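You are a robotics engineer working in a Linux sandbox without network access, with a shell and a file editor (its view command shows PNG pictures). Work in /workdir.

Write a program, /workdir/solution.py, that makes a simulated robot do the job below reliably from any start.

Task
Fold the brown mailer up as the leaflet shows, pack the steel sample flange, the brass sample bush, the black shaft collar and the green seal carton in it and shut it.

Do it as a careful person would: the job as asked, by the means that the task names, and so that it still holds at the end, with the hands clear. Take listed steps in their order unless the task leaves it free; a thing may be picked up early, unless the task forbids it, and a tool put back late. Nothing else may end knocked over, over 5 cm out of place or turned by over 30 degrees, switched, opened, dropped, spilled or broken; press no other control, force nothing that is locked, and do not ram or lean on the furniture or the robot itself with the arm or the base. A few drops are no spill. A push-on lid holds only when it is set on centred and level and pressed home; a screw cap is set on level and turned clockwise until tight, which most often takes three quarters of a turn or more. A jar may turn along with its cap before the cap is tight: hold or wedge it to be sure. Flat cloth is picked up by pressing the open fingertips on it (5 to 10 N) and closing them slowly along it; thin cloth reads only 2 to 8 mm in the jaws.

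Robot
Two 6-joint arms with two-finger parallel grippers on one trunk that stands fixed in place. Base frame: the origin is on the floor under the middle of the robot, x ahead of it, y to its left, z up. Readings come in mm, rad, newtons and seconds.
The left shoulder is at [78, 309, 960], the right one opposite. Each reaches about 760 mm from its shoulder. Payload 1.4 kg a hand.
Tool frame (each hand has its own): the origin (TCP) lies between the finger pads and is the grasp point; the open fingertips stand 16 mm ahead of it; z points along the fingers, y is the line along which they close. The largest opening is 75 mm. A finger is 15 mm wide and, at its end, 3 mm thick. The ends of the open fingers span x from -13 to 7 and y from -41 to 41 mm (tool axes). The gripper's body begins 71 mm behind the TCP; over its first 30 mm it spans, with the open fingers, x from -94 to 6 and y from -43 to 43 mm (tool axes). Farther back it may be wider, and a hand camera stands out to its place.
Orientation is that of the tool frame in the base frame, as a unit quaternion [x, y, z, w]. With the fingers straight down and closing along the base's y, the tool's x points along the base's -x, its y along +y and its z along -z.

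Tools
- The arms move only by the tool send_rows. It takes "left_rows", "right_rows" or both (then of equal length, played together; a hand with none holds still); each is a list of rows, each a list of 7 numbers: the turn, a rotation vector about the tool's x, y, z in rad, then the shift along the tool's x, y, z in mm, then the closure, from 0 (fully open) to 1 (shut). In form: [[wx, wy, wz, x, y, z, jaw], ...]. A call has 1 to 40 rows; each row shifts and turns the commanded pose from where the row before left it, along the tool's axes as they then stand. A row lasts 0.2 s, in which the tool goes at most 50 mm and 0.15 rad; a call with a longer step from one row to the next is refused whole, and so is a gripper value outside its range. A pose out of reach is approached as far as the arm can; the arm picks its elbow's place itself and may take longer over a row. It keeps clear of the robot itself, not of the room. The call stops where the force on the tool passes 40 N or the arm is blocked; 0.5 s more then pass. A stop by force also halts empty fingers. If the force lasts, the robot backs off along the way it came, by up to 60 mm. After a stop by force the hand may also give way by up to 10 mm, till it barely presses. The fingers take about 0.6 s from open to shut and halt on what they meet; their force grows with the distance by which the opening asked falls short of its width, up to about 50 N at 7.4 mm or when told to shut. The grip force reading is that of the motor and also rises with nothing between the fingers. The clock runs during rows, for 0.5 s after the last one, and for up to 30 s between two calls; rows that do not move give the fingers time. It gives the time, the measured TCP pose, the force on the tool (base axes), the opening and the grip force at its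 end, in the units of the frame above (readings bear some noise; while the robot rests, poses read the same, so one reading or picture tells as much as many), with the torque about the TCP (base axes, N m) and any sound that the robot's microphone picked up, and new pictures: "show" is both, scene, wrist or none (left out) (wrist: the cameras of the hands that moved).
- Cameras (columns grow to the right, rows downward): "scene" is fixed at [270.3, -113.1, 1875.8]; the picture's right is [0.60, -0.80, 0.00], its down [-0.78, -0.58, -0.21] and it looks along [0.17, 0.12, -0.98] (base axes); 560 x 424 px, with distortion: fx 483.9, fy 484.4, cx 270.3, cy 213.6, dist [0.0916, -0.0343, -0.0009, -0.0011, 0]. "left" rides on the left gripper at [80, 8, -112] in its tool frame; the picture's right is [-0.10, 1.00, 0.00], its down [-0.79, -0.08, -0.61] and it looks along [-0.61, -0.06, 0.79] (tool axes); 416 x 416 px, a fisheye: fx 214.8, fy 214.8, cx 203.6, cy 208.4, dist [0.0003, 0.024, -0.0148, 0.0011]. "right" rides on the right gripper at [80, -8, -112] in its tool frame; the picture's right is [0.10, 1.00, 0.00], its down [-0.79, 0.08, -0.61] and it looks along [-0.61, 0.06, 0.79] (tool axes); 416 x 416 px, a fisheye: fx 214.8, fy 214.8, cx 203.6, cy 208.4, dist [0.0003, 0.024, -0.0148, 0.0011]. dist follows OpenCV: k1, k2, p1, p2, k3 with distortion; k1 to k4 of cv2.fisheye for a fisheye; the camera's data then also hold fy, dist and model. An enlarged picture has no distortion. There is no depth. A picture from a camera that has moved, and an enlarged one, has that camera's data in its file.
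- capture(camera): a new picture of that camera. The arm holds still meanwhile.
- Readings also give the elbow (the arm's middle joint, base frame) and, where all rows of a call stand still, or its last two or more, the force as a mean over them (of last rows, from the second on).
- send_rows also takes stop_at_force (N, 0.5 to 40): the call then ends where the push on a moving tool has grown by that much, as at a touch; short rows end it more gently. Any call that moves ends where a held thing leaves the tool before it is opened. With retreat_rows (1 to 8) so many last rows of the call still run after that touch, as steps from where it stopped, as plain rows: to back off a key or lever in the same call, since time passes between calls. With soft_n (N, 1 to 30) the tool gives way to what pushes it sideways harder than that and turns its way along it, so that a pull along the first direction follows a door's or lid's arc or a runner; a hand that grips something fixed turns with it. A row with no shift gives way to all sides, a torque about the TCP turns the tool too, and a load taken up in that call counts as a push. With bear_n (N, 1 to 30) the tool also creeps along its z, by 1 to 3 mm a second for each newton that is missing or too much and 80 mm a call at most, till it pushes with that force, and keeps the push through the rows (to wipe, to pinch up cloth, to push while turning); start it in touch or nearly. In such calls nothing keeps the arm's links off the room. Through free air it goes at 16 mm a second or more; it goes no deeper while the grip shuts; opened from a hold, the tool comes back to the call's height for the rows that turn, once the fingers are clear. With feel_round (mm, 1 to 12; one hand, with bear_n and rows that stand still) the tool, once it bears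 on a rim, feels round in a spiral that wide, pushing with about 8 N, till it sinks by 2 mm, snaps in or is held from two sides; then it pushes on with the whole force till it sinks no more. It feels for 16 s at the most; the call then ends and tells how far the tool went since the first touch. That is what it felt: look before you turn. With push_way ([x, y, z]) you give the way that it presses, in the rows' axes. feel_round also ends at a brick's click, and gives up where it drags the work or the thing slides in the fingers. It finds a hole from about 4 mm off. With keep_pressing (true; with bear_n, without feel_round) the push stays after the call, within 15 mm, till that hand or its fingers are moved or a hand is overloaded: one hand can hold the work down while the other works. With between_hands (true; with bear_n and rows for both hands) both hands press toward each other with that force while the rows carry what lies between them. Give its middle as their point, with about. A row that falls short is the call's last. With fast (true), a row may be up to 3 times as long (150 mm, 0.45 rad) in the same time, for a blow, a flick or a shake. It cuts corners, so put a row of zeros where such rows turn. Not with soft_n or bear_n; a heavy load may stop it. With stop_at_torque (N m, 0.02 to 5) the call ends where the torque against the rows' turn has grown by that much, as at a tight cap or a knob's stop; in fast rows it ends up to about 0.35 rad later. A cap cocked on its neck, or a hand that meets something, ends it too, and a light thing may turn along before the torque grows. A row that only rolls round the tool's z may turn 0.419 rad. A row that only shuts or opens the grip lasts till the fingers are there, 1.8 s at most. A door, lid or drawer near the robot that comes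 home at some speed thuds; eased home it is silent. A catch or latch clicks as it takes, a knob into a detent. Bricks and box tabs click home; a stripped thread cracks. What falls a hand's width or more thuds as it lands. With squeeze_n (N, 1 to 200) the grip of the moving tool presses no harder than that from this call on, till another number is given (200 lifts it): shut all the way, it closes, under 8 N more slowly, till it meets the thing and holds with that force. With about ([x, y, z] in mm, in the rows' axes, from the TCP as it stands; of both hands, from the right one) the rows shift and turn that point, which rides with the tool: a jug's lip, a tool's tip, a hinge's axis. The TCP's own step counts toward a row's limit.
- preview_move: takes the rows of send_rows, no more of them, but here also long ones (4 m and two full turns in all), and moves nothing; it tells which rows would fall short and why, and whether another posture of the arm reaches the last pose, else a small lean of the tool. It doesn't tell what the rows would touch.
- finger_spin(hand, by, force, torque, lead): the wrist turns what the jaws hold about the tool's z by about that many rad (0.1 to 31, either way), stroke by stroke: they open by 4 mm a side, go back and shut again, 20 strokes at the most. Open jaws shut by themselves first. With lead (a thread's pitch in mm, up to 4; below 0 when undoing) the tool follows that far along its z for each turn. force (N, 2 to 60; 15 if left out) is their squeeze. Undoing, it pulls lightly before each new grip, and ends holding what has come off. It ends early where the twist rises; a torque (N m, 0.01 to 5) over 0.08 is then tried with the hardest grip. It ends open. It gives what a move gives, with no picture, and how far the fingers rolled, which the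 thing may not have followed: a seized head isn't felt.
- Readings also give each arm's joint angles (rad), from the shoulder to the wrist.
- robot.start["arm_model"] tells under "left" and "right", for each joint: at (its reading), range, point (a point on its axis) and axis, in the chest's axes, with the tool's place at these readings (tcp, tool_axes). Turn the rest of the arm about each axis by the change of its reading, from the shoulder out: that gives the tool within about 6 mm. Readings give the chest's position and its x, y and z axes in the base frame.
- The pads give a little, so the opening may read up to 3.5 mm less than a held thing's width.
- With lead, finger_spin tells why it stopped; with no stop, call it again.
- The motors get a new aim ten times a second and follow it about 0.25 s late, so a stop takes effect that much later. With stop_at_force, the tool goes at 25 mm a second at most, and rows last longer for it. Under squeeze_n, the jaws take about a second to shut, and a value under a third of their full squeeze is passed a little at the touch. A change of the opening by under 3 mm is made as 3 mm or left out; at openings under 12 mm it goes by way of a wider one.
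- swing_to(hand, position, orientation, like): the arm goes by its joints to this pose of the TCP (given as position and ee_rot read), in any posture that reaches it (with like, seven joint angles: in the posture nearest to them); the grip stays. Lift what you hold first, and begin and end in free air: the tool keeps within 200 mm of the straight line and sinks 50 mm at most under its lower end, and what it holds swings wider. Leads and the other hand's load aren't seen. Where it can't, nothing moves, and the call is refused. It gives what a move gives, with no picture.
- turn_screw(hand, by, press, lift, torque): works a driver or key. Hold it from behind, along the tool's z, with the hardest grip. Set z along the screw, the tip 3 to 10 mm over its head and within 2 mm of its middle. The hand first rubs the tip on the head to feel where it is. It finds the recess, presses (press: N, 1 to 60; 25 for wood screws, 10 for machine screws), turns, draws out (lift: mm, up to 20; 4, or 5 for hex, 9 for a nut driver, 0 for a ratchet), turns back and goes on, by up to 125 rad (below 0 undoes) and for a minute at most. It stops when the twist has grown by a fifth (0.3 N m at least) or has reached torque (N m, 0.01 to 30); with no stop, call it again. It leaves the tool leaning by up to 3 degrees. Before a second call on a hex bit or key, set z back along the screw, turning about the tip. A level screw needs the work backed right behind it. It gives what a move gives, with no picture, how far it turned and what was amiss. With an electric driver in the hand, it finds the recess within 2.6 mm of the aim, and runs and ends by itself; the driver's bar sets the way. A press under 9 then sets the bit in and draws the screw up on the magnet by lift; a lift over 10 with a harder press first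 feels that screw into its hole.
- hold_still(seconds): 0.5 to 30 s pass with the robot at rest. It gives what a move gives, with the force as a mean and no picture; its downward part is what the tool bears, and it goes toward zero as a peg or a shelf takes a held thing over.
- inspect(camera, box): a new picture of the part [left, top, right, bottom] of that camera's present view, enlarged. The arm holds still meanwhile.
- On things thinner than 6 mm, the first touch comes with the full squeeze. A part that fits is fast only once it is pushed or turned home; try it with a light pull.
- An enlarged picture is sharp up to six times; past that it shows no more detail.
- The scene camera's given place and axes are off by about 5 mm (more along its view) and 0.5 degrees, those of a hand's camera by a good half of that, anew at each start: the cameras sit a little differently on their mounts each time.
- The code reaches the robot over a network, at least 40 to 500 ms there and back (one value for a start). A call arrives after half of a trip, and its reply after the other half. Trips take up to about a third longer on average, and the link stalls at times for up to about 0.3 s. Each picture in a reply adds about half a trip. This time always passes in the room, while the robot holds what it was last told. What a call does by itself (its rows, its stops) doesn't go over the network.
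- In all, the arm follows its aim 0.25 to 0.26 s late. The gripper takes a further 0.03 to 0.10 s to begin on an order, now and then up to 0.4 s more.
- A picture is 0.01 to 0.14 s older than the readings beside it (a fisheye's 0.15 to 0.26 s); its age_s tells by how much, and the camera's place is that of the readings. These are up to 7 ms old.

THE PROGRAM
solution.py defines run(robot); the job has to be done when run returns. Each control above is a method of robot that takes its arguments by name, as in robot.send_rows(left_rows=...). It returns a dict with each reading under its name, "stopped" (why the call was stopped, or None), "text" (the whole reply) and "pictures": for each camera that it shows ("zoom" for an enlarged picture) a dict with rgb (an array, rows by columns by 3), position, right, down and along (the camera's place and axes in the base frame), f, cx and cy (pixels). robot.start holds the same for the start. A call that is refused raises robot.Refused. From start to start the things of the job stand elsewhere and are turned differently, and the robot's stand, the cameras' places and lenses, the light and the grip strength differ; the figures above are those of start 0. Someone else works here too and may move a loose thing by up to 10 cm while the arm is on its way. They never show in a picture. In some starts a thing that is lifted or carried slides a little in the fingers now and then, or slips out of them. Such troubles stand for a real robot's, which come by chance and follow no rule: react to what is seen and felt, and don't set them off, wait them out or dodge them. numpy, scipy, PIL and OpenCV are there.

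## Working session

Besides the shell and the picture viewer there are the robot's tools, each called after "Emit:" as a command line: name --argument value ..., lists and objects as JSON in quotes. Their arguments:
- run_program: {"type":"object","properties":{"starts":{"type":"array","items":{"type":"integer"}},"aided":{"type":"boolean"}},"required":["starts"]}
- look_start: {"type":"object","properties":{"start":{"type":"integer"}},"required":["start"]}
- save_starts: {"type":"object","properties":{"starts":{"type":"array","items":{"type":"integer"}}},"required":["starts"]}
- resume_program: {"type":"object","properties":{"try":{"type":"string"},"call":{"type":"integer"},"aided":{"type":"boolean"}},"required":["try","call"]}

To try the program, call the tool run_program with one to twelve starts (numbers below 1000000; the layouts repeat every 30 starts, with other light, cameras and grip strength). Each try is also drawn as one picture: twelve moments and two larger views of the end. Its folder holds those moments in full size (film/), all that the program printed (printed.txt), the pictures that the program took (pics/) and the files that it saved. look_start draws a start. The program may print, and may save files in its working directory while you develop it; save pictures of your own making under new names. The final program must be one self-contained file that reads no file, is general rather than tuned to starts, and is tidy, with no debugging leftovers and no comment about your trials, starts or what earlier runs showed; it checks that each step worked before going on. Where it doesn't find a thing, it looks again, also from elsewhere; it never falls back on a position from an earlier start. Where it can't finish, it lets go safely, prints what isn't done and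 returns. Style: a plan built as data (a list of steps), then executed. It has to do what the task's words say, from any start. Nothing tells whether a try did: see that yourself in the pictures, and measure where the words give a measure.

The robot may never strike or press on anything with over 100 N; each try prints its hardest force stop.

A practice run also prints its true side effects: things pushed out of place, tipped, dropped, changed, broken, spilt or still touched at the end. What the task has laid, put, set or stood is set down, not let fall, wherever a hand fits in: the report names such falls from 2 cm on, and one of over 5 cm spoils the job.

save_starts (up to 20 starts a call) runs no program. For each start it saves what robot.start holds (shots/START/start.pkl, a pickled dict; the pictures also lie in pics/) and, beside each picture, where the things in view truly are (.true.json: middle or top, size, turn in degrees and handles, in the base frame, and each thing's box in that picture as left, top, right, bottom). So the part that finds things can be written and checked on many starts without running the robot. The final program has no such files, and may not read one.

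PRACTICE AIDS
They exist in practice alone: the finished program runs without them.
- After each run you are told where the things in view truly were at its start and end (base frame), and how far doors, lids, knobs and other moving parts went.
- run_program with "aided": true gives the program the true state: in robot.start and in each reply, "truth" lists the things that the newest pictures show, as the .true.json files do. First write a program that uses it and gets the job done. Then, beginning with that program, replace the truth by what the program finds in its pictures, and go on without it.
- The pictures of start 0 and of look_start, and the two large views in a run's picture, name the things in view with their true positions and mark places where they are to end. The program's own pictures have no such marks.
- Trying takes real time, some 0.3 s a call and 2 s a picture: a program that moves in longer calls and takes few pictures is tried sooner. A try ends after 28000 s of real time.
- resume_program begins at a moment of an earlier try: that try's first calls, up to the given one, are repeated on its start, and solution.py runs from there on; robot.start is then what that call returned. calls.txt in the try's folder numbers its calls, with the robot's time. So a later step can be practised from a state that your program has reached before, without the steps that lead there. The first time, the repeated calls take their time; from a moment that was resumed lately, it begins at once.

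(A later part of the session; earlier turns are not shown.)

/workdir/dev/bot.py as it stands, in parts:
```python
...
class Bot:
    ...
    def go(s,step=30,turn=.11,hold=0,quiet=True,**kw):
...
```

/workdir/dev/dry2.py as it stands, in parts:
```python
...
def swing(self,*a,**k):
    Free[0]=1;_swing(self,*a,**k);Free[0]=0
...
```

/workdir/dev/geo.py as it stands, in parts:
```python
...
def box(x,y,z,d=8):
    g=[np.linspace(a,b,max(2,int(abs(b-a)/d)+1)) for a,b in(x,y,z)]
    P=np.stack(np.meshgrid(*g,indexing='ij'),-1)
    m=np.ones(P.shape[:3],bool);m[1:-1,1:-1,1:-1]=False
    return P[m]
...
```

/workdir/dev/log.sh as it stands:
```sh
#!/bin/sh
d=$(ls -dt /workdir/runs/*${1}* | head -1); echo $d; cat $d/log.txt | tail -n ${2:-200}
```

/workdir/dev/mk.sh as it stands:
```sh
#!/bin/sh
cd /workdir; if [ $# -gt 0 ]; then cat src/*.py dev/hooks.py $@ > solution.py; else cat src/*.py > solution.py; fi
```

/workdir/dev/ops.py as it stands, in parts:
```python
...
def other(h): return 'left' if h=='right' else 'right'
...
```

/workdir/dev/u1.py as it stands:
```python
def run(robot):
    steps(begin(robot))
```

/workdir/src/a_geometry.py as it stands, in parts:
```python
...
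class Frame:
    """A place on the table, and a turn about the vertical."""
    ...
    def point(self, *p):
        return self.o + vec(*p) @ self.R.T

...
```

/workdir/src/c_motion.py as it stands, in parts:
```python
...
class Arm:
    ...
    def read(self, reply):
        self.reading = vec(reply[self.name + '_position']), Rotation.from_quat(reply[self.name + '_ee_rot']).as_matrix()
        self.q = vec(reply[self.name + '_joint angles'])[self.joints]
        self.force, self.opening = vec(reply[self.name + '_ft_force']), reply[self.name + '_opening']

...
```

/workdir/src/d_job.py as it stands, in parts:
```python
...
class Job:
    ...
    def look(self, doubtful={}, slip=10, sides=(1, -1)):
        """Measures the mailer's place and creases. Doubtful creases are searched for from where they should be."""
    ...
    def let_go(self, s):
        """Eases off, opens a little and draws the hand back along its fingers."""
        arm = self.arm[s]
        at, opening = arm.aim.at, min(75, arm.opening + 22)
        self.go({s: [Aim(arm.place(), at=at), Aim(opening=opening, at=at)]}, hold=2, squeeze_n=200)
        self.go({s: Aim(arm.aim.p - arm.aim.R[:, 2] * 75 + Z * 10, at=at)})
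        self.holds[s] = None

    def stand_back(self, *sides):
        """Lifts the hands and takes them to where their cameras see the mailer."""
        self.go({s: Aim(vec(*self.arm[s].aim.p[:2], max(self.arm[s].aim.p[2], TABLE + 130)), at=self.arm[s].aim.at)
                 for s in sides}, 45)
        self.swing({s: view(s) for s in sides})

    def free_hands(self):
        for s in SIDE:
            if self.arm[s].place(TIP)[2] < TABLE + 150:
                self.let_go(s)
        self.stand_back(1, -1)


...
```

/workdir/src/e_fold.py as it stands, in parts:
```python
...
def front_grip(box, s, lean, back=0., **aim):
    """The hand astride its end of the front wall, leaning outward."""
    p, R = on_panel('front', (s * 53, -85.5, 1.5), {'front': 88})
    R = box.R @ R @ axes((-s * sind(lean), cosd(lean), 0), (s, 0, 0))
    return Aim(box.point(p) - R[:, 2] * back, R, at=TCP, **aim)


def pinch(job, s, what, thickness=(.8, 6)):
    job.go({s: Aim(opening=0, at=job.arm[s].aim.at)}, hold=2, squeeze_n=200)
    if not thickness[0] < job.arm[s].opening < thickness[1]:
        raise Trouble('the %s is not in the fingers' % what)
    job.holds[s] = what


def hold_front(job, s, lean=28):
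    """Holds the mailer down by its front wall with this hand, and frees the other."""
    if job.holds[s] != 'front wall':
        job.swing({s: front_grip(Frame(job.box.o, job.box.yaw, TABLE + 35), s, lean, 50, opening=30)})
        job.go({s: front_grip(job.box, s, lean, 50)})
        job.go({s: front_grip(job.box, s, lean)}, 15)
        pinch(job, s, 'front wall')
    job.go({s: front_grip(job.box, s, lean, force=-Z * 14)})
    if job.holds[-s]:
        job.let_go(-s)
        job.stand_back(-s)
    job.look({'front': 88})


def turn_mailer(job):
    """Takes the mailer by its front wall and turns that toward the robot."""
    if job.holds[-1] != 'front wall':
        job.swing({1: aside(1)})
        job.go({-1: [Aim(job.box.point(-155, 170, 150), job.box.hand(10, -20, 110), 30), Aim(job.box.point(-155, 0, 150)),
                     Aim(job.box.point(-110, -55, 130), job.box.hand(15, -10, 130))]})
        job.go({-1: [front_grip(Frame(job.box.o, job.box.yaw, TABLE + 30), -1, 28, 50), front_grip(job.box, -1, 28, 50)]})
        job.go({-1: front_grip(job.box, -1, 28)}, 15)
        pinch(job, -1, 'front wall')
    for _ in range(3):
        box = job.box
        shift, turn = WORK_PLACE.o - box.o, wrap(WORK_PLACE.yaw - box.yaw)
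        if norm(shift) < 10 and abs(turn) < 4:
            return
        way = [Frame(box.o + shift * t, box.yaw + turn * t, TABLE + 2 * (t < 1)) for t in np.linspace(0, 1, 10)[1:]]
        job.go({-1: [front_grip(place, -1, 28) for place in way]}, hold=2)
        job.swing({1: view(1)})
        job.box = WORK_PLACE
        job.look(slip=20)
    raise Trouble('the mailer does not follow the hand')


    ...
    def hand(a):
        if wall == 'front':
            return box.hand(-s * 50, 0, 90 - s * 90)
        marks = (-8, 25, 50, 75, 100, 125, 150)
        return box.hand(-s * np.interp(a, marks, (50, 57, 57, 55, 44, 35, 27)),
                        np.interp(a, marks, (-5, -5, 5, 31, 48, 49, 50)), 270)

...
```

```bash
cd /workdir && cat dev/dry2.py dev/geo.py dev/v.py dev/sheet.py; python3 dev/dry2.py dev/u1.py 14
```

```text
# dry2.py script [start] [-v]: kinematic dry run of src + hooks + script; prints worst margins per step (or per call with -v)
import sys,json,glob,pickle
sys.path.insert(0,'/workdir/dev')
import geo
from scipy.spatial import cKDTree
DRY=True
for f in sorted(glob.glob('/workdir/src/*.py'))+['/workdir/dev/hooks.py']: exec(compile(open(f).read(),f,'exec'))
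def seg(a,b,n=12): return a+np.linspace(0,1,n)[:,None]*(b-a)
RAD=np.r_[[60]*12,[47]*12,[47]*12]
def links(P): return np.vstack([seg(P[2],P[3]),seg(P[3],P[4]),seg(P[4],P[5])])
def guard(Pa,Pb): return (np.linalg.norm(links(Pa)[:,None]-links(Pb)[None],axis=2)-RAD[:,None]-RAD[None]).min()
_H={}
def cloud(h,jaw):
    k=(h,round(jaw*15))
    if k not in _H:
        H=geo.hand(h,k[1]/15);f=H['fing'];g=37.5*(1-k[1]/15);t=np.interp(-f[:,2],[-16,5,20,48],[3,7,12,24]);f[1::4,1]=-g-0*t[1::4];f[2::4,1]=g+t[2::4];f[3::4,1]=-g-t[3::4]
        _H[k]=np.vstack(list(H.values())+[geo.cyl((-44,0,-135),(-44,0,-200),38)])
    return _H[k]
def panel_gap(P,ang):
    o={}
    for n,(R,t) in folded(ang).items():
        Q=(P-t)@R;poly=PANELS[n].outline;lo,hi=poly.min(0),poly.max(0)
        Q=Q[(np.abs(Q[:,2])<30)&(Q[:,:2]>lo-25).all(1)&(Q[:,:2]<hi+25).all(1)]
        if not len(Q): continue
        e=np.roll(poly,-1,0)-poly;r=Q[:,None,:2]-poly[None]
        s=np.clip((r*e).sum(2)/(e*e).sum(1),0,1);d=np.linalg.norm(r-s[...,None]*e,axis=2).min(1)
        c=e[:,0]*r[...,1]-e[:,1]*r[...,0];ins=(c>=0).all(1)|(c<=0).all(1)
        o[n]=np.hypot(np.where(ins,0,d),Q[:,2]-1.5).min()-1.5
    return o
V='-v' in sys.argv;LOW=[];worst={}
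class Fake:
    Refused=Exception
    def __init__(s,n):
        s.start=pickle.load(open(f'/workdir/shots/{n}/start.pkl','rb'));s.start['truth']=json.load(open(f'/workdir/shots/{n}/pics/000_scene.true.json'))['things']
    def capture(s,camera): return s.start
def _dry_send(self,poses,hold,**kw):
    m=dict(guard=999,hands=99,table=999,minx=999,maxx=0,joint=9,lean=0);pg={};job=D.job
    for i in range(len(next(iter(poses.values())))):
        P={};C={}
        for s,a in self.arm.items():
            if s in poses:
                a.told=poses[s][i][:2];a.jaw=poses[s][i][2];a.q=a.track.pop(0);a.reading=a.nominal(a.q)[:2];a.opening=max(75*(1-a.jaw),getattr(a,'thick',2))
                m['joint']=min(m['joint'],np.minimum(a.q-a.range[:,0],a.range[:,1]-a.q).min());a.qc=a.qcs.pop(0)
            p,R,_=a.true(a.q);c=cloud(a.name,getattr(a,'jaw',0));C[s]=p+c@R.T;P[s]=a.nominal(getattr(a,'qc',a.q))[2]
            if s in poses:
                body=C[s][c[:,2]<2];m['table']=min(m['table'],body[:,2].min()-720);LOW.append(body[body[:,2]<748][::5,:2])
                m['minx']=min(m['minx'],(a.told[0]+c@a.told[1].T)[:,0].min(),P[s][3,0]-10);m['maxx']=max(m['maxx'],C[s][:,0].max())
                if job.box and job.folds and (V or Free[0]):
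                    for n,d in panel_gap(job.box.local(body),job.folds).items(): pg[a.name[0]+'.'+AB.get(n,n)]=min(pg.get(a.name[0]+'.'+AB.get(n,n),99),d)
        m['guard']=min(m['guard'],guard(P[1],P[-1]));m['hands']=min(m['hands'],cKDTree(C[1][::3]).query(C[-1][::3],distance_upper_bound=99)[0].min())
    m['lean']=Lean[0];Lean[0]=0;self.heard+='click'
    bad=m['guard']<35 or m['hands']<12 or m['minx']<190 or m['joint']<.12 or m['lean']>1 or m['maxx']>620 or (Free[0] and (m['table']<35 or min(pg.values(),default=99)<8))
    fr=[f for f in traceback.extract_stack() if '/src/' in f.filename and 'c_motion' not in f.filename or f.filename.endswith('script')]
    if V or bad: print('  %s%s %s'%('~' if Free[0] else '',''.join(SIDE[s][0] for s in poses),'/'.join('%s:%d'%(f.name,f.lineno) for f in fr[-2:])),'g%.0f h%.0f t%.0f x%.0f..%.0f j%.2f l%.0f'%tuple(m.values()),' '.join('%s:%.0f'%x for x in pg.items() if x[1]<8),'<<<' if bad and V else '')
Free=[0];Lean=[0]
_cmd=Arm.command
def command(self,q,aim):
    r=_cmd(self,q,aim);self.__dict__.setdefault('track',[]).append(q+BACKLASH*self.way)
    self.__dict__.setdefault('qcs',[]).append(q+self.true(q,aim.at)[2][:3].T@aim.force/1000/STIFFNESS)
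    if not Free[0] or norm(self.true(q,aim.at)[0]-aim.p)<3: Lean[0]=max(Lean[0],np.degrees(norm(turn_of(self.true(q)[1]@aim.R.T))))
    return r
Arm.command=command;Hands.send=_dry_send;Hands.wait=lambda s,t:0;Hands.picture=lambda s,h:None
_swing=Hands.swing
def swing(self,*a,**k):
    Free[0]=1;_swing(self,*a,**k);Free[0]=0
Hands.swing=swing
def _dlook(self,doubtful={},*a,**k): self.folds={**self.folds,**doubtful};return []
Job.look=_dlook
def search_blank(job,cams): job.box=job.box or Frame(D.box[:2],D.box[2])
def sight_of_blank(*a): return 0
Arm.learn=lambda s,x:np.zeros(9);Arm.corrected=lambda s,c:c
_drag=drag
def drag(job,middle,turn):
    _drag(job,middle,turn);yaw=job.box.yaw+.85*turn;job.box=Frame(middle-rot(Z,yaw)@(0,45,0),yaw)
if __name__=='__main__':
    exec(compile(open(sys.argv[1]).read(),'script','exec'))
    run(Fake(int(sys.argv[2]) if len(sys.argv)>2 and sys.argv[2]!='-v' else 14))
import sys,pickle,re
sys.path.insert(0,'/workdir/dev')
from lib import *
from scipy.spatial import cKDTree
def box(x,y,z,d=8):
    g=[np.linspace(a,b,max(2,int(abs(b-a)/d)+1)) for a,b in(x,y,z)]
    P=np.stack(np.meshgrid(*g,indexing='ij'),-1)
    m=np.ones(P.shape[:3],bool);m[1:-1,1:-1,1:-1]=False
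    return P[m]
def cyl(a,b,r,d=8):
    a,b=A(a),A(b);z=unit(b-a);R=frame(z,X_ if abs(z[0])<.8 else Y_);o=[]
    for t in np.linspace(0,1,max(2,int(np.linalg.norm(b-a)/d)+1)):
        for rr in ([r] if 0<t<1 else [r,r*.5]):
            for p in np.linspace(0,6.283,max(4,int(6.283*rr/d)),endpoint=False): o.append(a+t*(b-a)+rr*(R[:,0]*np.cos(p)+R[:,1]*np.sin(p)))
    return np.array(o)
def fingers(jaw,d=3):
    o=[];g=37.5*(1-jaw)
    for z in np.arange(16,-54,-d):
        x0=np.interp(-z,[-16,5,26,39,46,60],[-6,-23,-42,-62,-90,-90]);x1=np.interp(-z,[-16,10,45],[6,8,13]);t=np.interp(-z,[-16,5,20,48],[3,7,12,24])
        x2=min(x1,np.interp(-z,[-16,10,53],[6,8,13]))
        for x in np.linspace(x0,x2,max(2,int((x2-x0)/d)+1)):
            for y in(g,min(g+t,48)): o+=[(x,y,z),(x,-y,z)]
    return np.array(o)
def hand(h,jaw):
    s=1 if h=='left' else -1
    return {'fing':fingers(jaw),'body':box((-90,12),(-48,48),(-88,-53)),'motor':cyl((-44,0,-88),(-44,0,-135),30),
            'cam':box((68,92),(8*s-12,8*s+12),(-124,-100)),'stick':cyl((0,8*s,-95),(75,8*s,-115),6)}
def arm(h,K,q,jaw):
    p,R,J,P=K.fk(q,True);Wx=J[3:].T
    o={k:p+v@R.T for k,v in hand(h,jaw).items()}
    c5=p+R@A(-44,0,-166)
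    o['j5']=cyl(c5-Wx[4]*40,c5+Wx[4]*40,30)
    o['l4']=cyl(P[4],P[4]+(P[3]-c5),25)
    o['j4']=cyl(P[3]-Wx[3]*35,P[3]+Wx[3]*35,30)
    o['fore']=cyl(P[2],P[3],32,12)
    return o
def gap(a,b):
    best=(1e9,)
    for k,u in a.items():
        T=cKDTree(u)
        for l,v in b.items():
            d=T.query(v,distance_upper_bound=min(best[0],300))[0].min()
            if d<best[0]: best=(d,k,l)
    return best
st=pickle.load(open('/workdir/shots/25/start.pkl','rb'))
K={h:Kin(st['arm_model'][h],A(st['chest position'])) for h in('left','right')}
def posed(h,p,R,jaw):
    q,e=K[h].ik(A(p),R);return arm(h,K[h],q,jaw)
if __name__=='__main__':
    P=pickle.load(open('/workdir/runs/013_start25/probe.pkl','rb'));res=[]
    for i,(pl,Rl,jl,pr,Rr,jr,t) in enumerate(P):
        m=re.search(r'\(row (\d+): ([^;]*); short by ([\d.]+)',t)
        if not(m and int(m[1])>1): continue
        p=pr[int(m[1])-1]+unit(pr[0]-pr[1])*float(m[3]);b=posed('right',p,Rr,jr)
        if i<80:
            g=gap(posed('left',pl,Rl,jl),b);res.append((round(g[0]),*g[1:],round(np.linalg.norm(p-pl))))
        else:
            k=min(b,key=lambda k:b[k][:,0].min());x=b[k][b[k][:,0].argmin()]
            k2=min((k for k in b if k!='fore'),key=lambda k:b[k][:,0].min());x2=b[k2][b[k2][:,0].argmin()]
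            print(k2,x2.round(),'tcp',p.round())
    print(sorted(res))
import sys,json,glob,pickle,time
from PIL import Image
for f in sorted(glob.glob('/workdir/src/*.py')): exec(open(f).read())
np.set_printoptions(precision=1,suppress=True,linewidth=200)
def n3(v): return ','.join('%.0f'%x for x in v)
def start(s): return pickle.load(open(f'/workdir/shots/{s}/start.pkl','rb')),json.load(open(f'/workdir/shots/{s}/pics/000_scene.true.json'))['things']
def true_mf(truth):
    m=[x for x in truth if x['name']=='brown mailer'][0];return Frame(m['centre'],m['yaw'])
def overlay(cam,box,folds,S=2):
    im=cv2.resize(cam['rgb'],None,fx=S,fy=S,interpolation=cv2.INTER_CUBIC)
    for c in silhouette(cam,box,folds)[2]: cv2.circle(im,tuple(np.round((c+.5)*S-.5).astype(int).tolist()),1,(255,0,0),-1)
    return im
def sheet(ims,cols):
    h=max(i.shape[0] for i in ims);w=max(i.shape[1] for i in ims);W=Image.new('RGB',(w*cols,h*-(-len(ims)//cols)))
    for i,m in enumerate(ims): W.paste(Image.fromarray(m),(i%cols*w,i//cols*h))
    W.save('/tmp/a.png')
import sys,glob,os
from PIL import Image,ImageDraw
# sheet.py [run] [first] [last] [cols] [scale]
run=sys.argv[1] if len(sys.argv)>1 and sys.argv[1]!='-' else sorted(glob.glob('/workdir/runs/*'),key=os.path.getmtime)[-1]
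if not os.path.isdir(run): run=glob.glob('/workdir/runs/'+run+'*')[0]
a=int(sys.argv[2]) if len(sys.argv)>2 else 1;b=int(sys.argv[3]) if len(sys.argv)>3 else 9999
cols=int(sys.argv[4]) if len(sys.argv)>4 else 3;sc=float(sys.argv[5]) if len(sys.argv)>5 else 1
f=[x for x in sorted(glob.glob(run+'/pics/*.png')) if a<=int(os.path.basename(x).split('_')[0])<=b]
if len(sys.argv)>6: f=[x for x in f if any(k in x for k in sys.argv[6].split(','))]
ims=[Image.open(x).convert('RGB') for x in f];w=int(max(i.width for i in ims)*sc);h=int(424*sc)
cols=min(cols,len(f))
W=Image.new('RGB',(w*cols,h*((len(f)+cols-1)//cols)))
for i,(x,im) in enumerate(zip(f,ims)):
    im=im.resize((int(im.width*sc),int(im.height*sc)),Image.LANCZOS);ImageDraw.Draw(im).text((3,3),os.path.basename(x)[:-4],fill=(255,0,0));W.paste(im,(w*(i%cols),h*(i//cols)))
W.save('/tmp/a.png');print(run,len(f),W.size)
== c0 t0 0 find the mailer
  rl run:2/find_mailer:100 g385 h99 t237 x168..408 j0.08 l0  
  ~rl run:2/find_mailer:101 g410 h99 t220 x176..467 j0.15 l0  
== c1 t0 1 calibrate the right hand
  ~r run:2/calibrate:151 g429 h99 t81 x234..508 j0.55 l7  
== c1 t0 2 calibrate the left hand
  ~l run:2/calibrate:151 g262 h99 t78 x235..566 j0.11 l0  
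== c1 t0 3 bring the blank to the work place
== c1 t0 4 fold the front wall up
== c1 t0 5 fold the back wall up
== c1 t0 6 turn the mailer
  l run:2/turn_mailer:144 g159 h99 t140 x183..416 j0.67 l0  
  l run:2/turn_mailer:146 g162 h99 t74 x186..386 j0.74 l0  
== c1 t0 7 fold the right ears in
  ~r fold_ears:195/fold_ear:181 g170 h99 t35 x249..435 j0.45 l0  
== c1 t0 8 fold the left ears in
  r fold_ears:191/hold_front:131 g59 h2 t30 x291..389 j0.91 l0  
  r hold_front:132/pinch:120 g59 h1 t31 x292..389 j0.93 l0  
  r fold_ears:191/hold_front:133 g60 h1 t31 x266..389 j0.93 l0  
  l hold_front:135/let_go:73 g59 h1 t30 x271..389 j0.93 l0  
  ~l fold_ears:195/fold_ear:181 g170 h99 t35 x249..435 j0.45 l0  
== c1 t0 9 raise the left side
== c1 t0 10 raise the right side
  ~l raise_side:212/hold_front:129 g8 h5 t115 x287..422 j0.69 l0  
  l raise_side:212/hold_front:130 g2 h3 t80 x287..386 j0.94 l0  
  l raise_side:212/hold_front:131 g-28 h1 t32 x287..388 j1.05 l0  
  l hold_front:132/pinch:120 g-28 h0 t32 x292..388 j1.11 l0  
  l raise_side:212/hold_front:133 g-30 h0 t32 x273..388 j1.11 l0  
  r hold_front:135/let_go:73 g-30 h0 t32 x275..388 j1.11 l0  
  r hold_front:135/let_go:74 g-12 h3 t60 x288..388 j0.89 l0  
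  r hold_front:136/stand_back:79 g16 h9 t127 x290..387 j0.84 l0  
== c1 t0 11 roll and lock the right side
== c1 t0 12 roll and lock the left side
== c1 t0 end
```

View /workdir/start0/pics/000_scene.png

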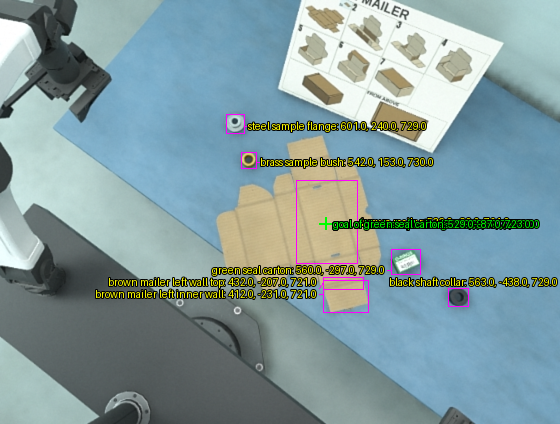

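```bash
cd /workdir && python3 - <<'E'
import re
p='src/e_fold.py';s=open(p).read()
s=s.replace('''    """Holds the mailer down by its front wall with this hand, and frees the other."""
    if job.holds[s] != 'front wall':
        job.swing({s: front_grip(Frame(job.box.o, job.box.yaw, TABLE + 35), s, lean, 50, opening=30)})
        job.go({s: front_grip(job.box, s, lean, 50)})
        job.go({s: front_grip(job.box, s, lean)}, 15)
        pinch(job, s, 'front wall')
    job.go({s: front_grip(job.box, s, lean, force=-Z * 14)})
    if job.holds[-s]:
        job.let_go(-s)
        job.stand_back(-s)
    job.look({'front': 88})
''','''    """Holds the mailer down by its front wall with this hand."""
    if job.holds[s] != 'front wall':
        job.free_hands()
        job.look({'front': job.folds['front']})
        job.swing({s: front_grip(Frame(job.box.o, job.box.yaw, TABLE + 35), s, lean, 50, opening=30)})
        job.go({s: front_grip(job.box, s, lean, 50)})
        job.go({s: front_grip(job.box, s, lean)}, 15)
        pinch(job, s, 'front wall')
    job.go({s: front_grip(job.box, s, lean, force=-Z * 14)})
    job.look({'front': 88})
''')
s=s.replace('''Aim(job.box.point(-155, 170, 150), job.box.hand(10, -20, 110), 30), Aim(job.box.point(-155, 0, 150)),''','''Aim(job.box.point(-145, 170, 150), job.box.hand(10, -20, 110), 30), Aim(job.box.point(-145, 0, 150)),''')
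open(p,'w').write(s)
E
python3 dev/dry2.py dev/u1.py 14
```

```text
== c0 t0 0 find the mailer
  rl run:2/find_mailer:100 g385 h99 t237 x168..408 j0.08 l0  
  ~rl run:2/find_mailer:101 g410 h99 t220 x176..467 j0.15 l0  
== c1 t0 1 calibrate the right hand
  ~r run:2/calibrate:151 g429 h99 t81 x234..508 j0.55 l7  
== c1 t0 2 calibrate the left hand
  ~l run:2/calibrate:151 g262 h99 t78 x235..566 j0.11 l0  
== c1 t0 3 bring the blank to the work place
== c1 t0 4 fold the front wall up
== c1 t0 5 fold the back wall up
== c1 t0 6 turn the mailer
  l run:2/turn_mailer:145 g162 h99 t74 x186..386 j0.74 l0  
== c1 t0 7 fold the right ears in
  ~r fold_ears:194/fold_ear:180 g170 h99 t35 x249..435 j0.45 l0  
== c1 t0 8 fold the left ears in
  ~l fold_ears:194/fold_ear:180 g170 h99 t35 x249..435 j0.45 l0  
== c1 t0 9 raise the left side
== c1 t0 10 raise the right side
== c1 t0 11 roll and lock the right side
== c1 t0 12 roll and lock the left side
== c1 t0 end
```

```bash
cd /workdir && sh dev/mk.sh dev/u1.py
```

```text
(no output)
```

Emit:
run_program --starts '[14]' --aided true

```text
start 14: the program ran to its end; ended at 195 s after 81 calls; force stops 0; side effects: sample box is still touched; picture: runs/044_start14/film.png
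truly, at the start (base frame, mm): brown mailer middle [414.0, -15.0, 721.0], turned -84.0 degrees; steel sample flange middle [363.0, 288.0, 729.0], turned -167.0 degrees; brown mailer inside top [418.0, -15.0, 723.0], turned -84.0 degrees; brass sample bush middle [500.0, 265.0, 730.0], turned 93.0 degrees; black shaft collar middle [505.0, -233.0, 729.0], turned 64.0 degrees; green seal carton middle [566.0, -346.0, 729.0], turned -19.0 degrees; brown mailer left front ear middle [324.0, 89.0, 721.0], turned to -0.0 degrees (shut 90.0, open 0.0); brown mailer left outer wall middle [402.0, 107.0, 721.0], turned to -0.0 degrees (shut 90.0, open 0.0); brown mailer left wall top middle [398.0, 139.0, 721.0], turned to -0.0 degrees (shut 90.0, open 0.0); brown mailer left inner wall middle [395.0, 170.0, 721.0], turned to -0.0 degrees (shut 90.0, open 0.0); brown mailer front wall middle [334.0, -23.0, 721.0], turned to 0.0 degrees (shut 90.0, open 0.0); brown mailer left back ear middle [481.0, 105.0, 721.0], turned to 0.0 degrees (shut 90.0, open 0.0); brown mailer back wall middle [494.0, -7.0, 721.0], turned to -0.0 degrees (shut 90.0, open 0.0); brown mailer right front ear middle [347.0, -135.0, 721.0], turned to -0.0 degrees (shut 90.0, open 0.0); brown mailer left lid wing middle [563.0, 104.0, 721.0], turned to 0.0 degrees (shut 90.0, open 0.0); brown mailer right outer wall middle [427.0, -137.0, 721.0], turned to -0.0 degrees (shut 90.0, open 0.0)
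truly, at the end (base frame, mm): brown mailer middle [416.0, -41.0, 721.0], turned -2.0 degrees; steel sample flange middle [363.0, 288.0, 729.0], turned -167.0 degrees; brown mailer inside top [417.0, -37.0, 723.0], turned -2.0 degrees; black shaft collar middle [513.0, -240.0, 729.0], turned 55.0 degrees; green seal carton middle [566.0, -346.0, 729.0], turned -19.0 degrees; brown mailer back wall middle [420.0, 39.0, 722.0], turned to 0.3 degrees (shut 90.0, open 0.0); brown mailer right back ear middle [532.0, 33.0, 722.0], turned to 0.4 degrees (shut 90.0, open 0.0); brown mailer right outer wall middle [539.0, -46.0, 722.0], turned to 0.1 degrees (shut 90.0, open 0.0); brown mailer front wall middle [413.0, -121.0, 727.0], turned to 10.1 degrees (shut 90.0, open 0.0); brown mailer lid middle [423.0, 118.0, 722.0], turned to -0.0 degrees (shut 90.0, open 0.0); brown mailer left back ear middle [307.0, 42.0, 722.0], turned to 0.5 degrees (shut 90.0, open 0.0); brown mailer right front ear middle [526.0, -125.0, 726.0], turned to 0.1 degrees (shut 90.0, open 0.0); brown mailer right wall top middle [571.0, -48.0, 722.0], turned to -0.0 degrees (shut 90.0, open 0.0); brown mailer right lid wing middle [526.0, 114.0, 722.0], turned to 0.4 degrees (shut 90.0, open 0.0); brown mailer left outer wall middle [294.0, -37.0, 722.0], turned to 0.0 degrees (shut 90.0, open 0.0); brown mailer left lid wing middle [320.0, 122.0, 722.0], turned to 0.5 degrees (shut 90.0, open 0.0)
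truly, parts that move: brown mailer left front ear turns from 90 (shut) to 0 (open) degrees: -0 at the start, -0 to 0.2 on the way, 0.2 at the end; brown mailer left outer wall turns from 90 (shut) to 0 (open) degrees: -0 at the start, -0 to 0.1 on the way, 0 at the end; brown mailer left wall top turns from 90 (shut) to 0 (open) degrees: -0 at the start, -0 to -0 on the way, -0 at the end; brown mailer left inner wall turns from 90 (shut) to 0 (open) degrees: -0 at the start, -0 to -0 on the way, -0 at the end; brown mailer front wall turns from 90 (shut) to 0 (open) degrees: 0 at the start, 0 to 12.3 on the way, 10.1 at the end; brown mailer left back ear turns from 90 (shut) to 0 (open) degrees: 0 at the start, 0 to 0.5 on the way, 0.5 at the end; brown mailer back wall turns from 90 (shut) to 0 (open) degrees: -0 at the start, -0 to 0.3 on the way, 0.3 at the end; brown mailer right front ear turns from 90 (shut) to 0 (open) degrees: -0 at the start, -0 to 0.1 on the way, 0.1 at the end
```

```bash
cd /workdir && sh dev/log.sh
```

```text
/workdir/runs/044_start14
== c0 t0 0 find the mailer
c1 @414,-15,-84,0
== c3 t4 1 calibrate the right hand
c6 R 116,-0,91 e0,1,-0 F0,-2,0
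c9 R 33,-5,108 e1,-0,-1 F0,0,1
c11 R 65,85,101 e1,-0,-0 F-0,-0,1
c13 R 14,20,104 e1,-2,-1 F-1,2,-1
c15 R 141,21,146 e1,1,-1 F0,-2,0
c17 R 111,38,100 e1,0,-3 F1,1,-1
c20 R 28,-7,110 e1,1,-0 F-1,2,0
   learn [ -0.5  -0.2   0.6  -1.6   0.    2.8 -21.5  -2.4  -0.4   7.6   1.1  -4.3  -0.1  -0.3   0. ] [0.2 0.9 0.4 1.8 0.2 1.  0.3 0.3]
   learn [ -0.5  -0.2   0.6  -1.6   0.    2.8 -21.6  -2.4  -0.6   7.6   1.2  -4.3  -0.1  -0.3   0. ] [0.2 1.  0.4 1.8 0.2 1.1 0.3 0.3]
== c22 t55 2 calibrate the left hand
c23 L -32,6,142 e1,-5,-3 F0,-1,2
c25 L -149,24,93 e3,-1,2 F0,-2,1
c28 L -69,2,108 e0,-3,-1 F-0,-1,2
c30 L -83,100,103 e0,1,1 F-1,-3,-0
c33 L -136,60,103 e2,-2,0 F-0,-1,1
c35 L -33,1,149 e-1,-3,-1 F-2,-2,-0
c37 L -63,1,111 e1,-0,1 F1,1,-1
c39 L -58,-27,115 e-1,-2,1 F-1,-2,-1
   learn [  0.4  -0.2   0.1  -2.2   1.4  -0.3 -23.8  -3.4  -1.6  -2.2  -2.7   3.   -0.3   0.1   0.1] [0.6 0.6 0.6 0.4 1.  0.4 0.4 0.6]
   learn [  0.4  -0.2   0.1  -2.2   1.4  -0.3 -24.   -3.5  -1.7  -2.2  -2.7   3.   -0.3   0.1   0.1] [0.6 0.7 0.6 0.4 1.1 0.5 0.4 0.6]
== c41 t106 3 bring the blank to the work place
c45 R 80,-6,74 e0,1,1 F-0,-0,1 L -79,95,76 e1,-2,3 F-1,-4,1
c46 R 80,-6,12 e0,0,1 F0,0,2 L -81,94,14 e-2,-3,3 F-0,-0,1
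c47 R 69,63,1 e-2,20,-2 F-1,2,7 L -107,-45,1 e-1,-16,-2 F-1,-1,9 @390,-33,-35,0
c48 R 70,62,61 e1,-1,0 F-1,3,-1 L -106,-47,60 e1,-2,-0 F0,0,-2
c52 R 25,-47,71 e-0,-0,-2 F0,0,1 L -28,134,72 e-3,-2,-1 F-2,-1,1
c53 R 25,-48,6 e0,-1,-5 F-0,0,1 L -27,135,11 e-2,-2,0 F-1,0,1
c54 R 93,-4,2 e10,3,-1 F1,1,8 L -89,93,1 e-14,-5,-2 F-1,-0,10 @404,-38,-6,0
c55 R 92,-6,61 e-1,-2,-1 F-2,-1,-1 L -89,89,61 e-0,-4,0 F1,1,-1
c59 R 6,-51,71 e2,-1,-2 F-0,-1,-0 L -7,139,74 e-3,-1,1 F1,-0,0
c60 R 4,-52,10 e-1,-2,-1 F1,-0,0 L -7,139,12 e-3,-1,1 F-0,-0,1
c61 R 25,-58,1 e-3,-6,-2 F-1,-1,11 L -5,139,1 e-1,3,-2 F-1,3,13 @416,-41,-2,0
c62 R 25,-59,61 e0,-2,-0 F0,1,-1 L -7,139,65 e-2,0,3 F0,-0,-2
   look c67 err 1,1,-0.0
== c67 t165 4 fold the front wall up
c68 L 23,31,85 e-2,-1,2 F-2,1,-0
c69 L 23,29,15 e-2,-3,1 F-0,0,1
c70 L 21,33,0 e-4,1,-3 F0,-1,18
c71 R 24,-117,67 e-1,-1,-3 F0,-0,-1
c72 R 25,-116,12 e0,-0,-2 F-0,0,2
c73 R 26,-116,-0 e1,-0,-0 F2,2,6
c74 R 25,-106,-1 e-1,1,-1 F-2,-9,3 L 20,32,-0 e-5,-0,-3 F-2,6,19
c75 R 25,-104,13 e0,-2,-10 F1,-11,-2 L 20,31,0 e-5,-1,-3 F1,7,19 fw=12
c76 R 23,-71,33 e-2,17,-9 F0,-2,-2 L 20,31,1 e-5,-1,-2 F1,4,17
c77 R 26,-21,45 e1,47,-8 F-5,-2,1 L 20,31,-0 e-5,-1,-3 F0,4,18
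c78 R 25,-68,51 e-1,-2,-3 F4,2,-0 L 20,33,0 e-5,1,-3 F0,3,18
c79 R 25,-153,65 e0,-3,-5 F2,0,-0
   look c81 err -1,2,-0.2 fw 6(10)
TROUBLE the front panel stands at 6 degrees only
== c81 t194 trouble
```

```bash
cd /workdir && cat dev/ops2.py | head -70; cat dev/ops.py | head -50; sed -n 1,40p runs/028*/log.txt
```

```text
KC=4.5/180
def crease(length,a): return KC*length*np.where(a<13,a,.4*a+7.8)
def give(a,n):
    """mm per newton of the tip along n"""
    p,R,J,_=a.kin.fk(a.qd,True);t=J[:3].T@n+J[3:].T@np.cross(R@a.aim.off,n);return (t*t/KP).sum()/1000
FLEX=.3
def sweep(b,h,chunks,brace=.5,bias=0,settle=2,step=12,tol=2.5):
    """chunks of (W, push direction, newtons); the push is corrected by the lag seen after each chunk"""
    a=b.arm[h];o=b.arm[other(h)].aim
    for i,c in enumerate(chunks+[chunks[-1][-1:]]*settle):
        ws=[W(w.p+n*FLEX*max(f+bias,0),w.R,w.jaw,w.F+n*max(f+bias,0),w.off,**w.ang) for w,n,f in c]
        go={h:ws}
        if brace: go[other(h)]=[W(o.p,F=A(*(-brace*w.F[:2]),o.F[2]),off=o.off) for w in ws]
        b.go(**go,step=step,quiet=h)
        if DRY:
            if i>=len(chunks)-1: break
            continue
        n=c[-1][1];lag=(ws[-1].p-a.tip())@n;bias+=np.clip(.7*lag/give(a,n),-3,3)
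        say('      lag %.1f model %.1f bias %.1f'%(lag,c[-1][2],bias))
        if i>=len(chunks)-1 and lag<tol: break
    return bias
def cut(pts,n): return [pts[i:i+n] for i in range(0,len(pts),n)]
def touch_edge(b,h,edge,d,R,push,gap=7):
    a=b.arm[h];off=finger(R,-d,0);p=edge-d*gap;o=b.arm[other(h)].aim
    b.go(**{h:[W(p+Z_*60,R,0,off=off),W(p+Z_*14,off=off)]})
    b.go(**{h:[W(p,off=off),W(p,F=-Z_*2,off=off)]},step=8)
    p=a.tip()+d*(gap+3)
    b.go(**{h:ramp(p,d*3-Z_*3,d*push-Z_*2,3,off),other(h):W(o.p,F=A(0,0,o.F[2])-d*push*.5)},quiet=h,hold=1,step=3)
    return off,a.tip()-edge
def front_wall(b,U=25,top=142):
    M=b.M;P=9
    press(b,'left',M.P(U,32,0),pose2(M,10,-38,180),18)
    off,sh=touch_edge(b,'right',M.P(U,-109,0),M.V(0,1,0),pose2(M,5,10,180),P)
    nrm=lambda a:M.V(0,sind(a),cosd(a))
    sweep(b,'right',cut([(W(M.P(on('fw',(U,-109,0),fw=a))+M.R@rot(-X_,a)@M.R.T@sh,F=nrm(a+90)*P,off=off,fw=a),nrm(a),1.5+crease(180,a)/45) for a in np.arange(8,73,8)],3),settle=1,step=8)
    p=b.R.tip();o=b.L.aim
    b.go(right=[W(p,off=off),W(p+M.V(0,-45,10),off=off,fw=35)],left=W(o.p,F=A(0,0,o.F[2])),quiet='right')
    a0=b.ang.get('fw',35);R=lambda a:pose2(M,10,np.interp(a,[90,160],[55,45]),180)
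    at=lambda a,r=42:M.P(on('fw',(U,-51.5-r,-2.5),fw=a))
    b.go(right=[W(M.P(U,-150,50),R(0),1),W(M.P(U,-125,14)),W(at(25))],step=20,quiet=False)
    sweep(b,'right',cut([(W(at(a),R(a),fw=a),nrm(a),crease(180,a)/42*np.clip((a-35)/45,0,1)) for a in np.linspace(35,top,12)],4),settle=1)
    b.go(right=W(b.R.tip(),F=M.V(0,4,-15)),left=[W(b.L.tip()),W(b.L.tip()+Z_*50)],quiet='right')
def back_wall(b,U=10,top=142):
    M=b.M;P=6.5;e=M.P(U,260.5,0)
    b.go(left=W(M.P(U,200,80)))
    off,sh=touch_edge(b,'left',e,M.V(0,-1,0),pose2(M,5,-10,180),P);arc=[]
    for th in np.linspace(0,26,9)[1:]:
        k=min(1,th/15);ang=dict(bw=th,lid=14*k,flap=6*k);q=on('flap',(U,260.5,0),**ang);t=unit(A(U,51.5,1.5)-q)
        arc.append((W(M.P(q)+sh,F=M.V(t*P),off=off,**ang),M.V(np.cross(t,X_)),1.2*k))
    sweep(b,'left',cut(arc,4),settle=0)
    p=b.L.tip();b.go(left=[W(p,off=off),W(p+M.V(0,70,10),off=off,bw=0,lid=14,flap=0)],step=20,quiet=False)
    R=lambda a:pose2(M,12,np.interp(a,[100,150],[-55,-40]),180)
    pol=lambda a,r:M.P(U,51.5+r*cosd(a),1.5+r*sind(a));nrm=lambda a:M.V(0,-sind(a),cosd(a))
    b.go(left=[W(M.P(U,300,70),R(0),1),W(M.P(U,285,12)),W(pol(3,174))],step=20,quiet=False)
    sweep(b,'left',cut([(W(pol(a,176),R(0),bw=a*.72,lid=a*.38),nrm(a),crease(180,a*.72)/176) for a in np.arange(14,113,14)],4),settle=0,step=25)
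    b.go(left=[W(pol(a,180),bw=42,lid=18) for a in (95,75,55,35)]+[W(pol(22,190)),W(M.P(U,130,26))],step=25,quiet=False)
    at=lambda a:M.P(on('bw',(U,51.5+44,-2.5),bw=a))
    sweep(b,'left',cut([(W(at(a),R(a),bw=a,lid=np.interp(a,[100,145],[18,-25])),nrm(a),crease(180,a)/44*np.clip((a-35)/45,0,1)) for a in np.linspace(40,top,12)],4),settle=1)
    back_set(b)
def back_set(b,U=10,secs=30):
    M=b.M;nrm=lambda a:M.V(0,-sind(a),cosd(a));at=lambda a:M.P(on('bw',(U,51.5+44,-2.5),bw=a))
    b.go(left=W(at(149),F=M.V(0,-6,-16),bw=146,lid=-10),quiet=False,hold=2)
    if not DRY: b.r=b.robot.hold_still(seconds=secs);b.tell('left')
    b.go(left=[W(at(a),F=nrm(a)*(a-80)/14,bw=a) for a in (130,110,90)]+[W(at(65),bw=80,lid=0),W(M.P(U,200,90))],step=15,quiet=False)
    at=lambda a,r=42:M.P(on('fw',(25,-51.5-r,-2.5),fw=a))
    b.go(right=[W(at(a),F=M.V(0,sind(a),cosd(a))*(a-80)/14,fw=a) for a in(130,110,90)]+[W(at(65),fw=80),W(M.P(25,-170,80))],step=15,quiet=False)
HAND={1:'right',-1:'left'}
def wall_grip(M,s,jaw=None,U=53,lean=28,**k):
    return held(M,'fw',(s*U,-51.5-34),(-s*sind(lean),cosd(lean),0),(s,0,0),jaw,fw=88,**k)
def take_front(b,s):
WORLD=MF((0,0),0)
def ramp(p,F0,F1,n,off=TIP): return [W(p,F=A(F0)+(A(F1)-A(F0))*t,off=off) for t in np.arange(1,n+1)/n]
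def locate(b,expect):
    b.M=expect if DRY else true_mf(b.r.get('truth') or b.robot.capture(camera='scene')['truth']);return b.M
def drag(b,goal,yaw,N=10):
    M=b.M;C=A(0,45,0);c0=M.P(*C);c1=MF(goal,yaw).P(*C);y0=M.yaw
    n=int(np.ceil(abs(yaw-y0)/50))
    for k in range(n):
        M=b.M;a0=M.yaw;a1=a0+(yaw-a0)/(n-k);p0=M.P(*C);p1=p0+(c1-p0)/(n-k)
        go={h:[] for h in b.arm};up={};pre={}
        for h,sg in(('left',1),('right',-1)):
            R=pose2(WORLD,12,-sg*20,180)
            P=[p0+(p1-p0)*t+rot(Z_,(a1-a0)*(t-.5))@A(0,sg*100,3) for t in np.linspace(0,1,7)]
            pre[h]=[W(P[0]+Z_*70,R,1),W(P[0]+Z_*12)]
            go[h]=[W(P[0],step=6),W(P[0],F=-Z_*N)]+[W(q,F=unit(q-p)*N*.65*min(1,np.linalg.norm(q-p)/3)-Z_*N,step=10) for p,q in zip(P,P[1:])]+[W(P[-1],F=-Z_*N)]
        b.go(**pre);b.go(**go,quiet=False,hold=1)
        b.go(**{h:[W(a.tip(),F=-Z_*2),W(a.tip()+Z_*50)] for h,a in b.arm.items()})
        M=locate(b,MF(p1-rot(Z_,a1)@C,a1));say('   want',(p1-rot(Z_,a1)@C)[:2],a1,'got',M.o[:2],M.yaw)
def press(b,h,p,R,N=14):
    b.go(**{h:[W(p+Z_*80,R,1),W(p+Z_*14)]})
    b.go(**{h:[W(p+Z_*3),W(p+Z_*3,F=-Z_*N)]},step=8,quiet=False)
def other(h): return 'left' if h=='right' else 'right'
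def edge_lift(b,h,edge,d,R,L,top,bend,push=14,gap=7):
    a=b.arm[h];off=finger(R,-d,0);p=edge-d*gap;o=b.arm[other(h)].aim
    brace=lambda k:W(o.p,F=A(0,0,o.F[2])-d*k*.5)
    g=lambda w,k=0,quiet=True,**kw:b.go(**{h:w,other(h):brace(k)},quiet=quiet or h,**kw)
    b.go(**{h:[W(p+Z_*60,R,0,off=off),W(p+Z_*14,off=off)]})
    b.go(**{h:[W(p,off=off),W(p,F=-Z_*2,off=off)]},step=8)
    p=a.tip()+d*(gap+3)
    g(ramp(p,d*3-Z_*3,d*push-Z_*3,4,off),push,quiet=False,hold=1,step=3)
    p=a.tip();arc=[]
    for th in np.linspace(0,top,6)[1:]:
        t=-Z_*sind(th)+d*cosd(th);n=Z_*cosd(th)+d*sind(th)
        arc.append(W(p+d*L*(1-cosd(th))+Z_*L*sind(th),F=t*push+n*bend*min(1,th/15),off=off))
    g(arc,push,step=8,quiet=False)
    p=a.tip()
    g([W(p,off=off),W(p-d*15,off=off),W(p-d*15+Z_*25,off=off)],step=10,quiet=False)
TCP=A(0,0,0);ZF=A(sind(25),-cosd(25),0)
def held(M,name,pt,z,x,jaw=None,F=(0,0,0),back=0,**ang):
    R,t=folded(ang)[name];Rt=M.R@R@frame(z,x)
    return W(M.P(R@A(*pt,1.5)+t)-Rt[:,2]*back,Rt,jaw,F,TCP,**ang)
def jaw_for(mm): return 1-mm/75
def flap_lift(b,top=28,push=7.5,gap=7):
    M=b.M;h='left';a=b.L;d=M.V(0,-1,0);R=pose2(M,5,-10,180);off=finger(R,-d,0);e0=M.P(0,260.5,0);p=e0-d*gap;o=b.R.aim
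    g=lambda w,k=0,quiet=True,**kw:b.go(left=w,right=W(o.p,F=A(0,0,o.F[2])-d*k*.4),quiet=quiet or h,**kw)
    b.go(left=[W(p+Z_*60,R,0,off=off),W(p+Z_*14,off=off)])
    b.go(left=[W(p,off=off),W(p,F=-Z_*2,off=off)],step=8,quiet=False)
    p=a.tip()+d*(gap+3)
    g(ramp(p,d*3-Z_*3,d*push-Z_*2,3,off),push,quiet=False,hold=1,step=3)
    sh=a.tip()-e0;arc=[]
t24 l tip 25,33,0 e -0,1,-3 F -1,2,19   @411,-43,-2
t30 r tip 21,-105,1 e 0,2,1 F 0,-9,3 op75  @411,-43,-2
t31 r tip 21,-103,17 e 0,-2,-7 F 0,-10,-4 op75 fw=15 @411,-43,-2
      lag 7.1 model 3.2 bias 1.4
t33 r tip 20,-90,40 e -0,-3,-1 F 1,-11,3 op75 fw=43 @411,-43,-2
      lag 3.1 model 4.2 bias 1.8
t34 r tip 20,-51,58 e -1,16,5 F -1,-4,8 op75 fw=89 @411,-43,-2
      lag -17.0 model 5.2 bias 0.0
t36 r tip 20,-95,67 e 0,1,-1 F 3,1,-1 op75 fw=46 @411,-43,-2
t39 r tip 23,-92,12 e -2,-1,-3 F 0,-0,-1  fw=46 @411,-43,-2
t41 r tip 22,-71,36 e -3,1,-2 F 2,-3,-2  fw=62 @411,-43,-2
      lag -0.5 model 2.3 bias -0.1
t43 r tip 21,-43,41 e -4,1,-2 F 1,-4,0  fw=100 @411,-43,-2
      lag -1.4 model 5.3 bias -0.6
t44 r tip 21,-21,27 e -4,-2,-2 F -2,-5,5  fw=136 @411,-43,-2
      lag -0.4 model 6.9 bias -0.7
t46 r tip 20,-22,21 e -1,-1,-6 F 1,-1,10  fw=141 rfe=-10 lfe=-10 @411,-43,-2
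t46 l tip 23,31,53 e -1,-2,2 F 1,0,-1  fw=141 rfe=-10 lfe=-10 @411,-43,-2
t55 l tip 11,258,0 e 1,-0,0 F -2,7,2 op75 fw=142 rfe=-12 lfe=-12 @411,-43,-2
t57 l tip 10,240,82 e -0,-1,0 F -1,6,0 op75 fw=143 flap=5 lid=14 rfe=-13 bw=12 lfe=-13 @410,-43,-2
      lag -0.3 model 1.0 bias -0.1
t59 l tip 10,207,125 e -0,-7,-2 F -2,5,2 op75 fw=143 flap=6 rfe=-13 lid=38 bw=10 lfe=-13 @410,-43,-2
      lag -2.7 model 1.2 bias -0.6
t61 l tip 11,279,133 e 1,2,-2 F 3,-0,-0 op75 fw=143 rfe=-13 lfe=-13 lid=10 @410,-43,-2
t65 l tip 12,228,9 e 2,3,-1 F 2,3,-1  fw=143 lid=16 rfe=-14 lfe=-14 @410,-43,-2
t67 l tip 9,153,143 e -1,3,-4 F 3,2,-2  flap=3 fw=143 lid=37 rfe=-14 bw=29 lfe=-14 @410,-43,-2
      lag 5.2 model 0.6 bias 0.7
t70 l tip 11,-17,166 e 1,-2,2 F -2,3,1  flap=3 fw=143 lid=34 bw=89 rfe=-14 lfe=-14 @410,-43,-2
      lag -1.6 model 1.0 bias 0.2
t74 l tip 10,131,27 e -0,1,1 F 0,0,1  fw=143 lid=17 bw=40 rfe=-14 lfe=-14 @410,-43,-2
t76 l tip 10,70,42 e -0,-1,1 F 0,2,-3  fw=143 bw=69 lid=17 rfe=-14 lfe=-14 @410,-43,-2
      lag -1.4 model 2.6 bias -0.2
t78 l tip 11,38,48 e 1,-4,3 F 2,2,-0  fw=143 bw=110 lid=17 rfe=-14 @410,-43,-2
      lag -3.3 model 5.1 bias -1.3
t80 l tip 11,22,33 e 1,4,2 F -2,7,8  fw=143 bw=136 lid=-3 rfe=-14 @410,-43,-2
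      lag 4.1 model 6.6 bias 0.1
t81 l tip 11,21,32 e 1,3,2 F -3,7,8  fw=143 bw=137 lid=-5 rfe=-14 rbe=-3 lbe=-3 @410,-43,-2
      lag 3.4 model 6.6 bias 1.4
t82 l tip 10,24,29 e -1,3,-3 F 3,2,9  bw=138 fw=143 lid=-6 rfe=-14 rbe=-4 lbe=-4 @410,-43,-2
t87 l tip 13,202,93 e 3,2,3 F -1,-2,-2  fw=143 rfe=-14 bw=75 lfe=-14 lid=3 @410,-43,-2
```

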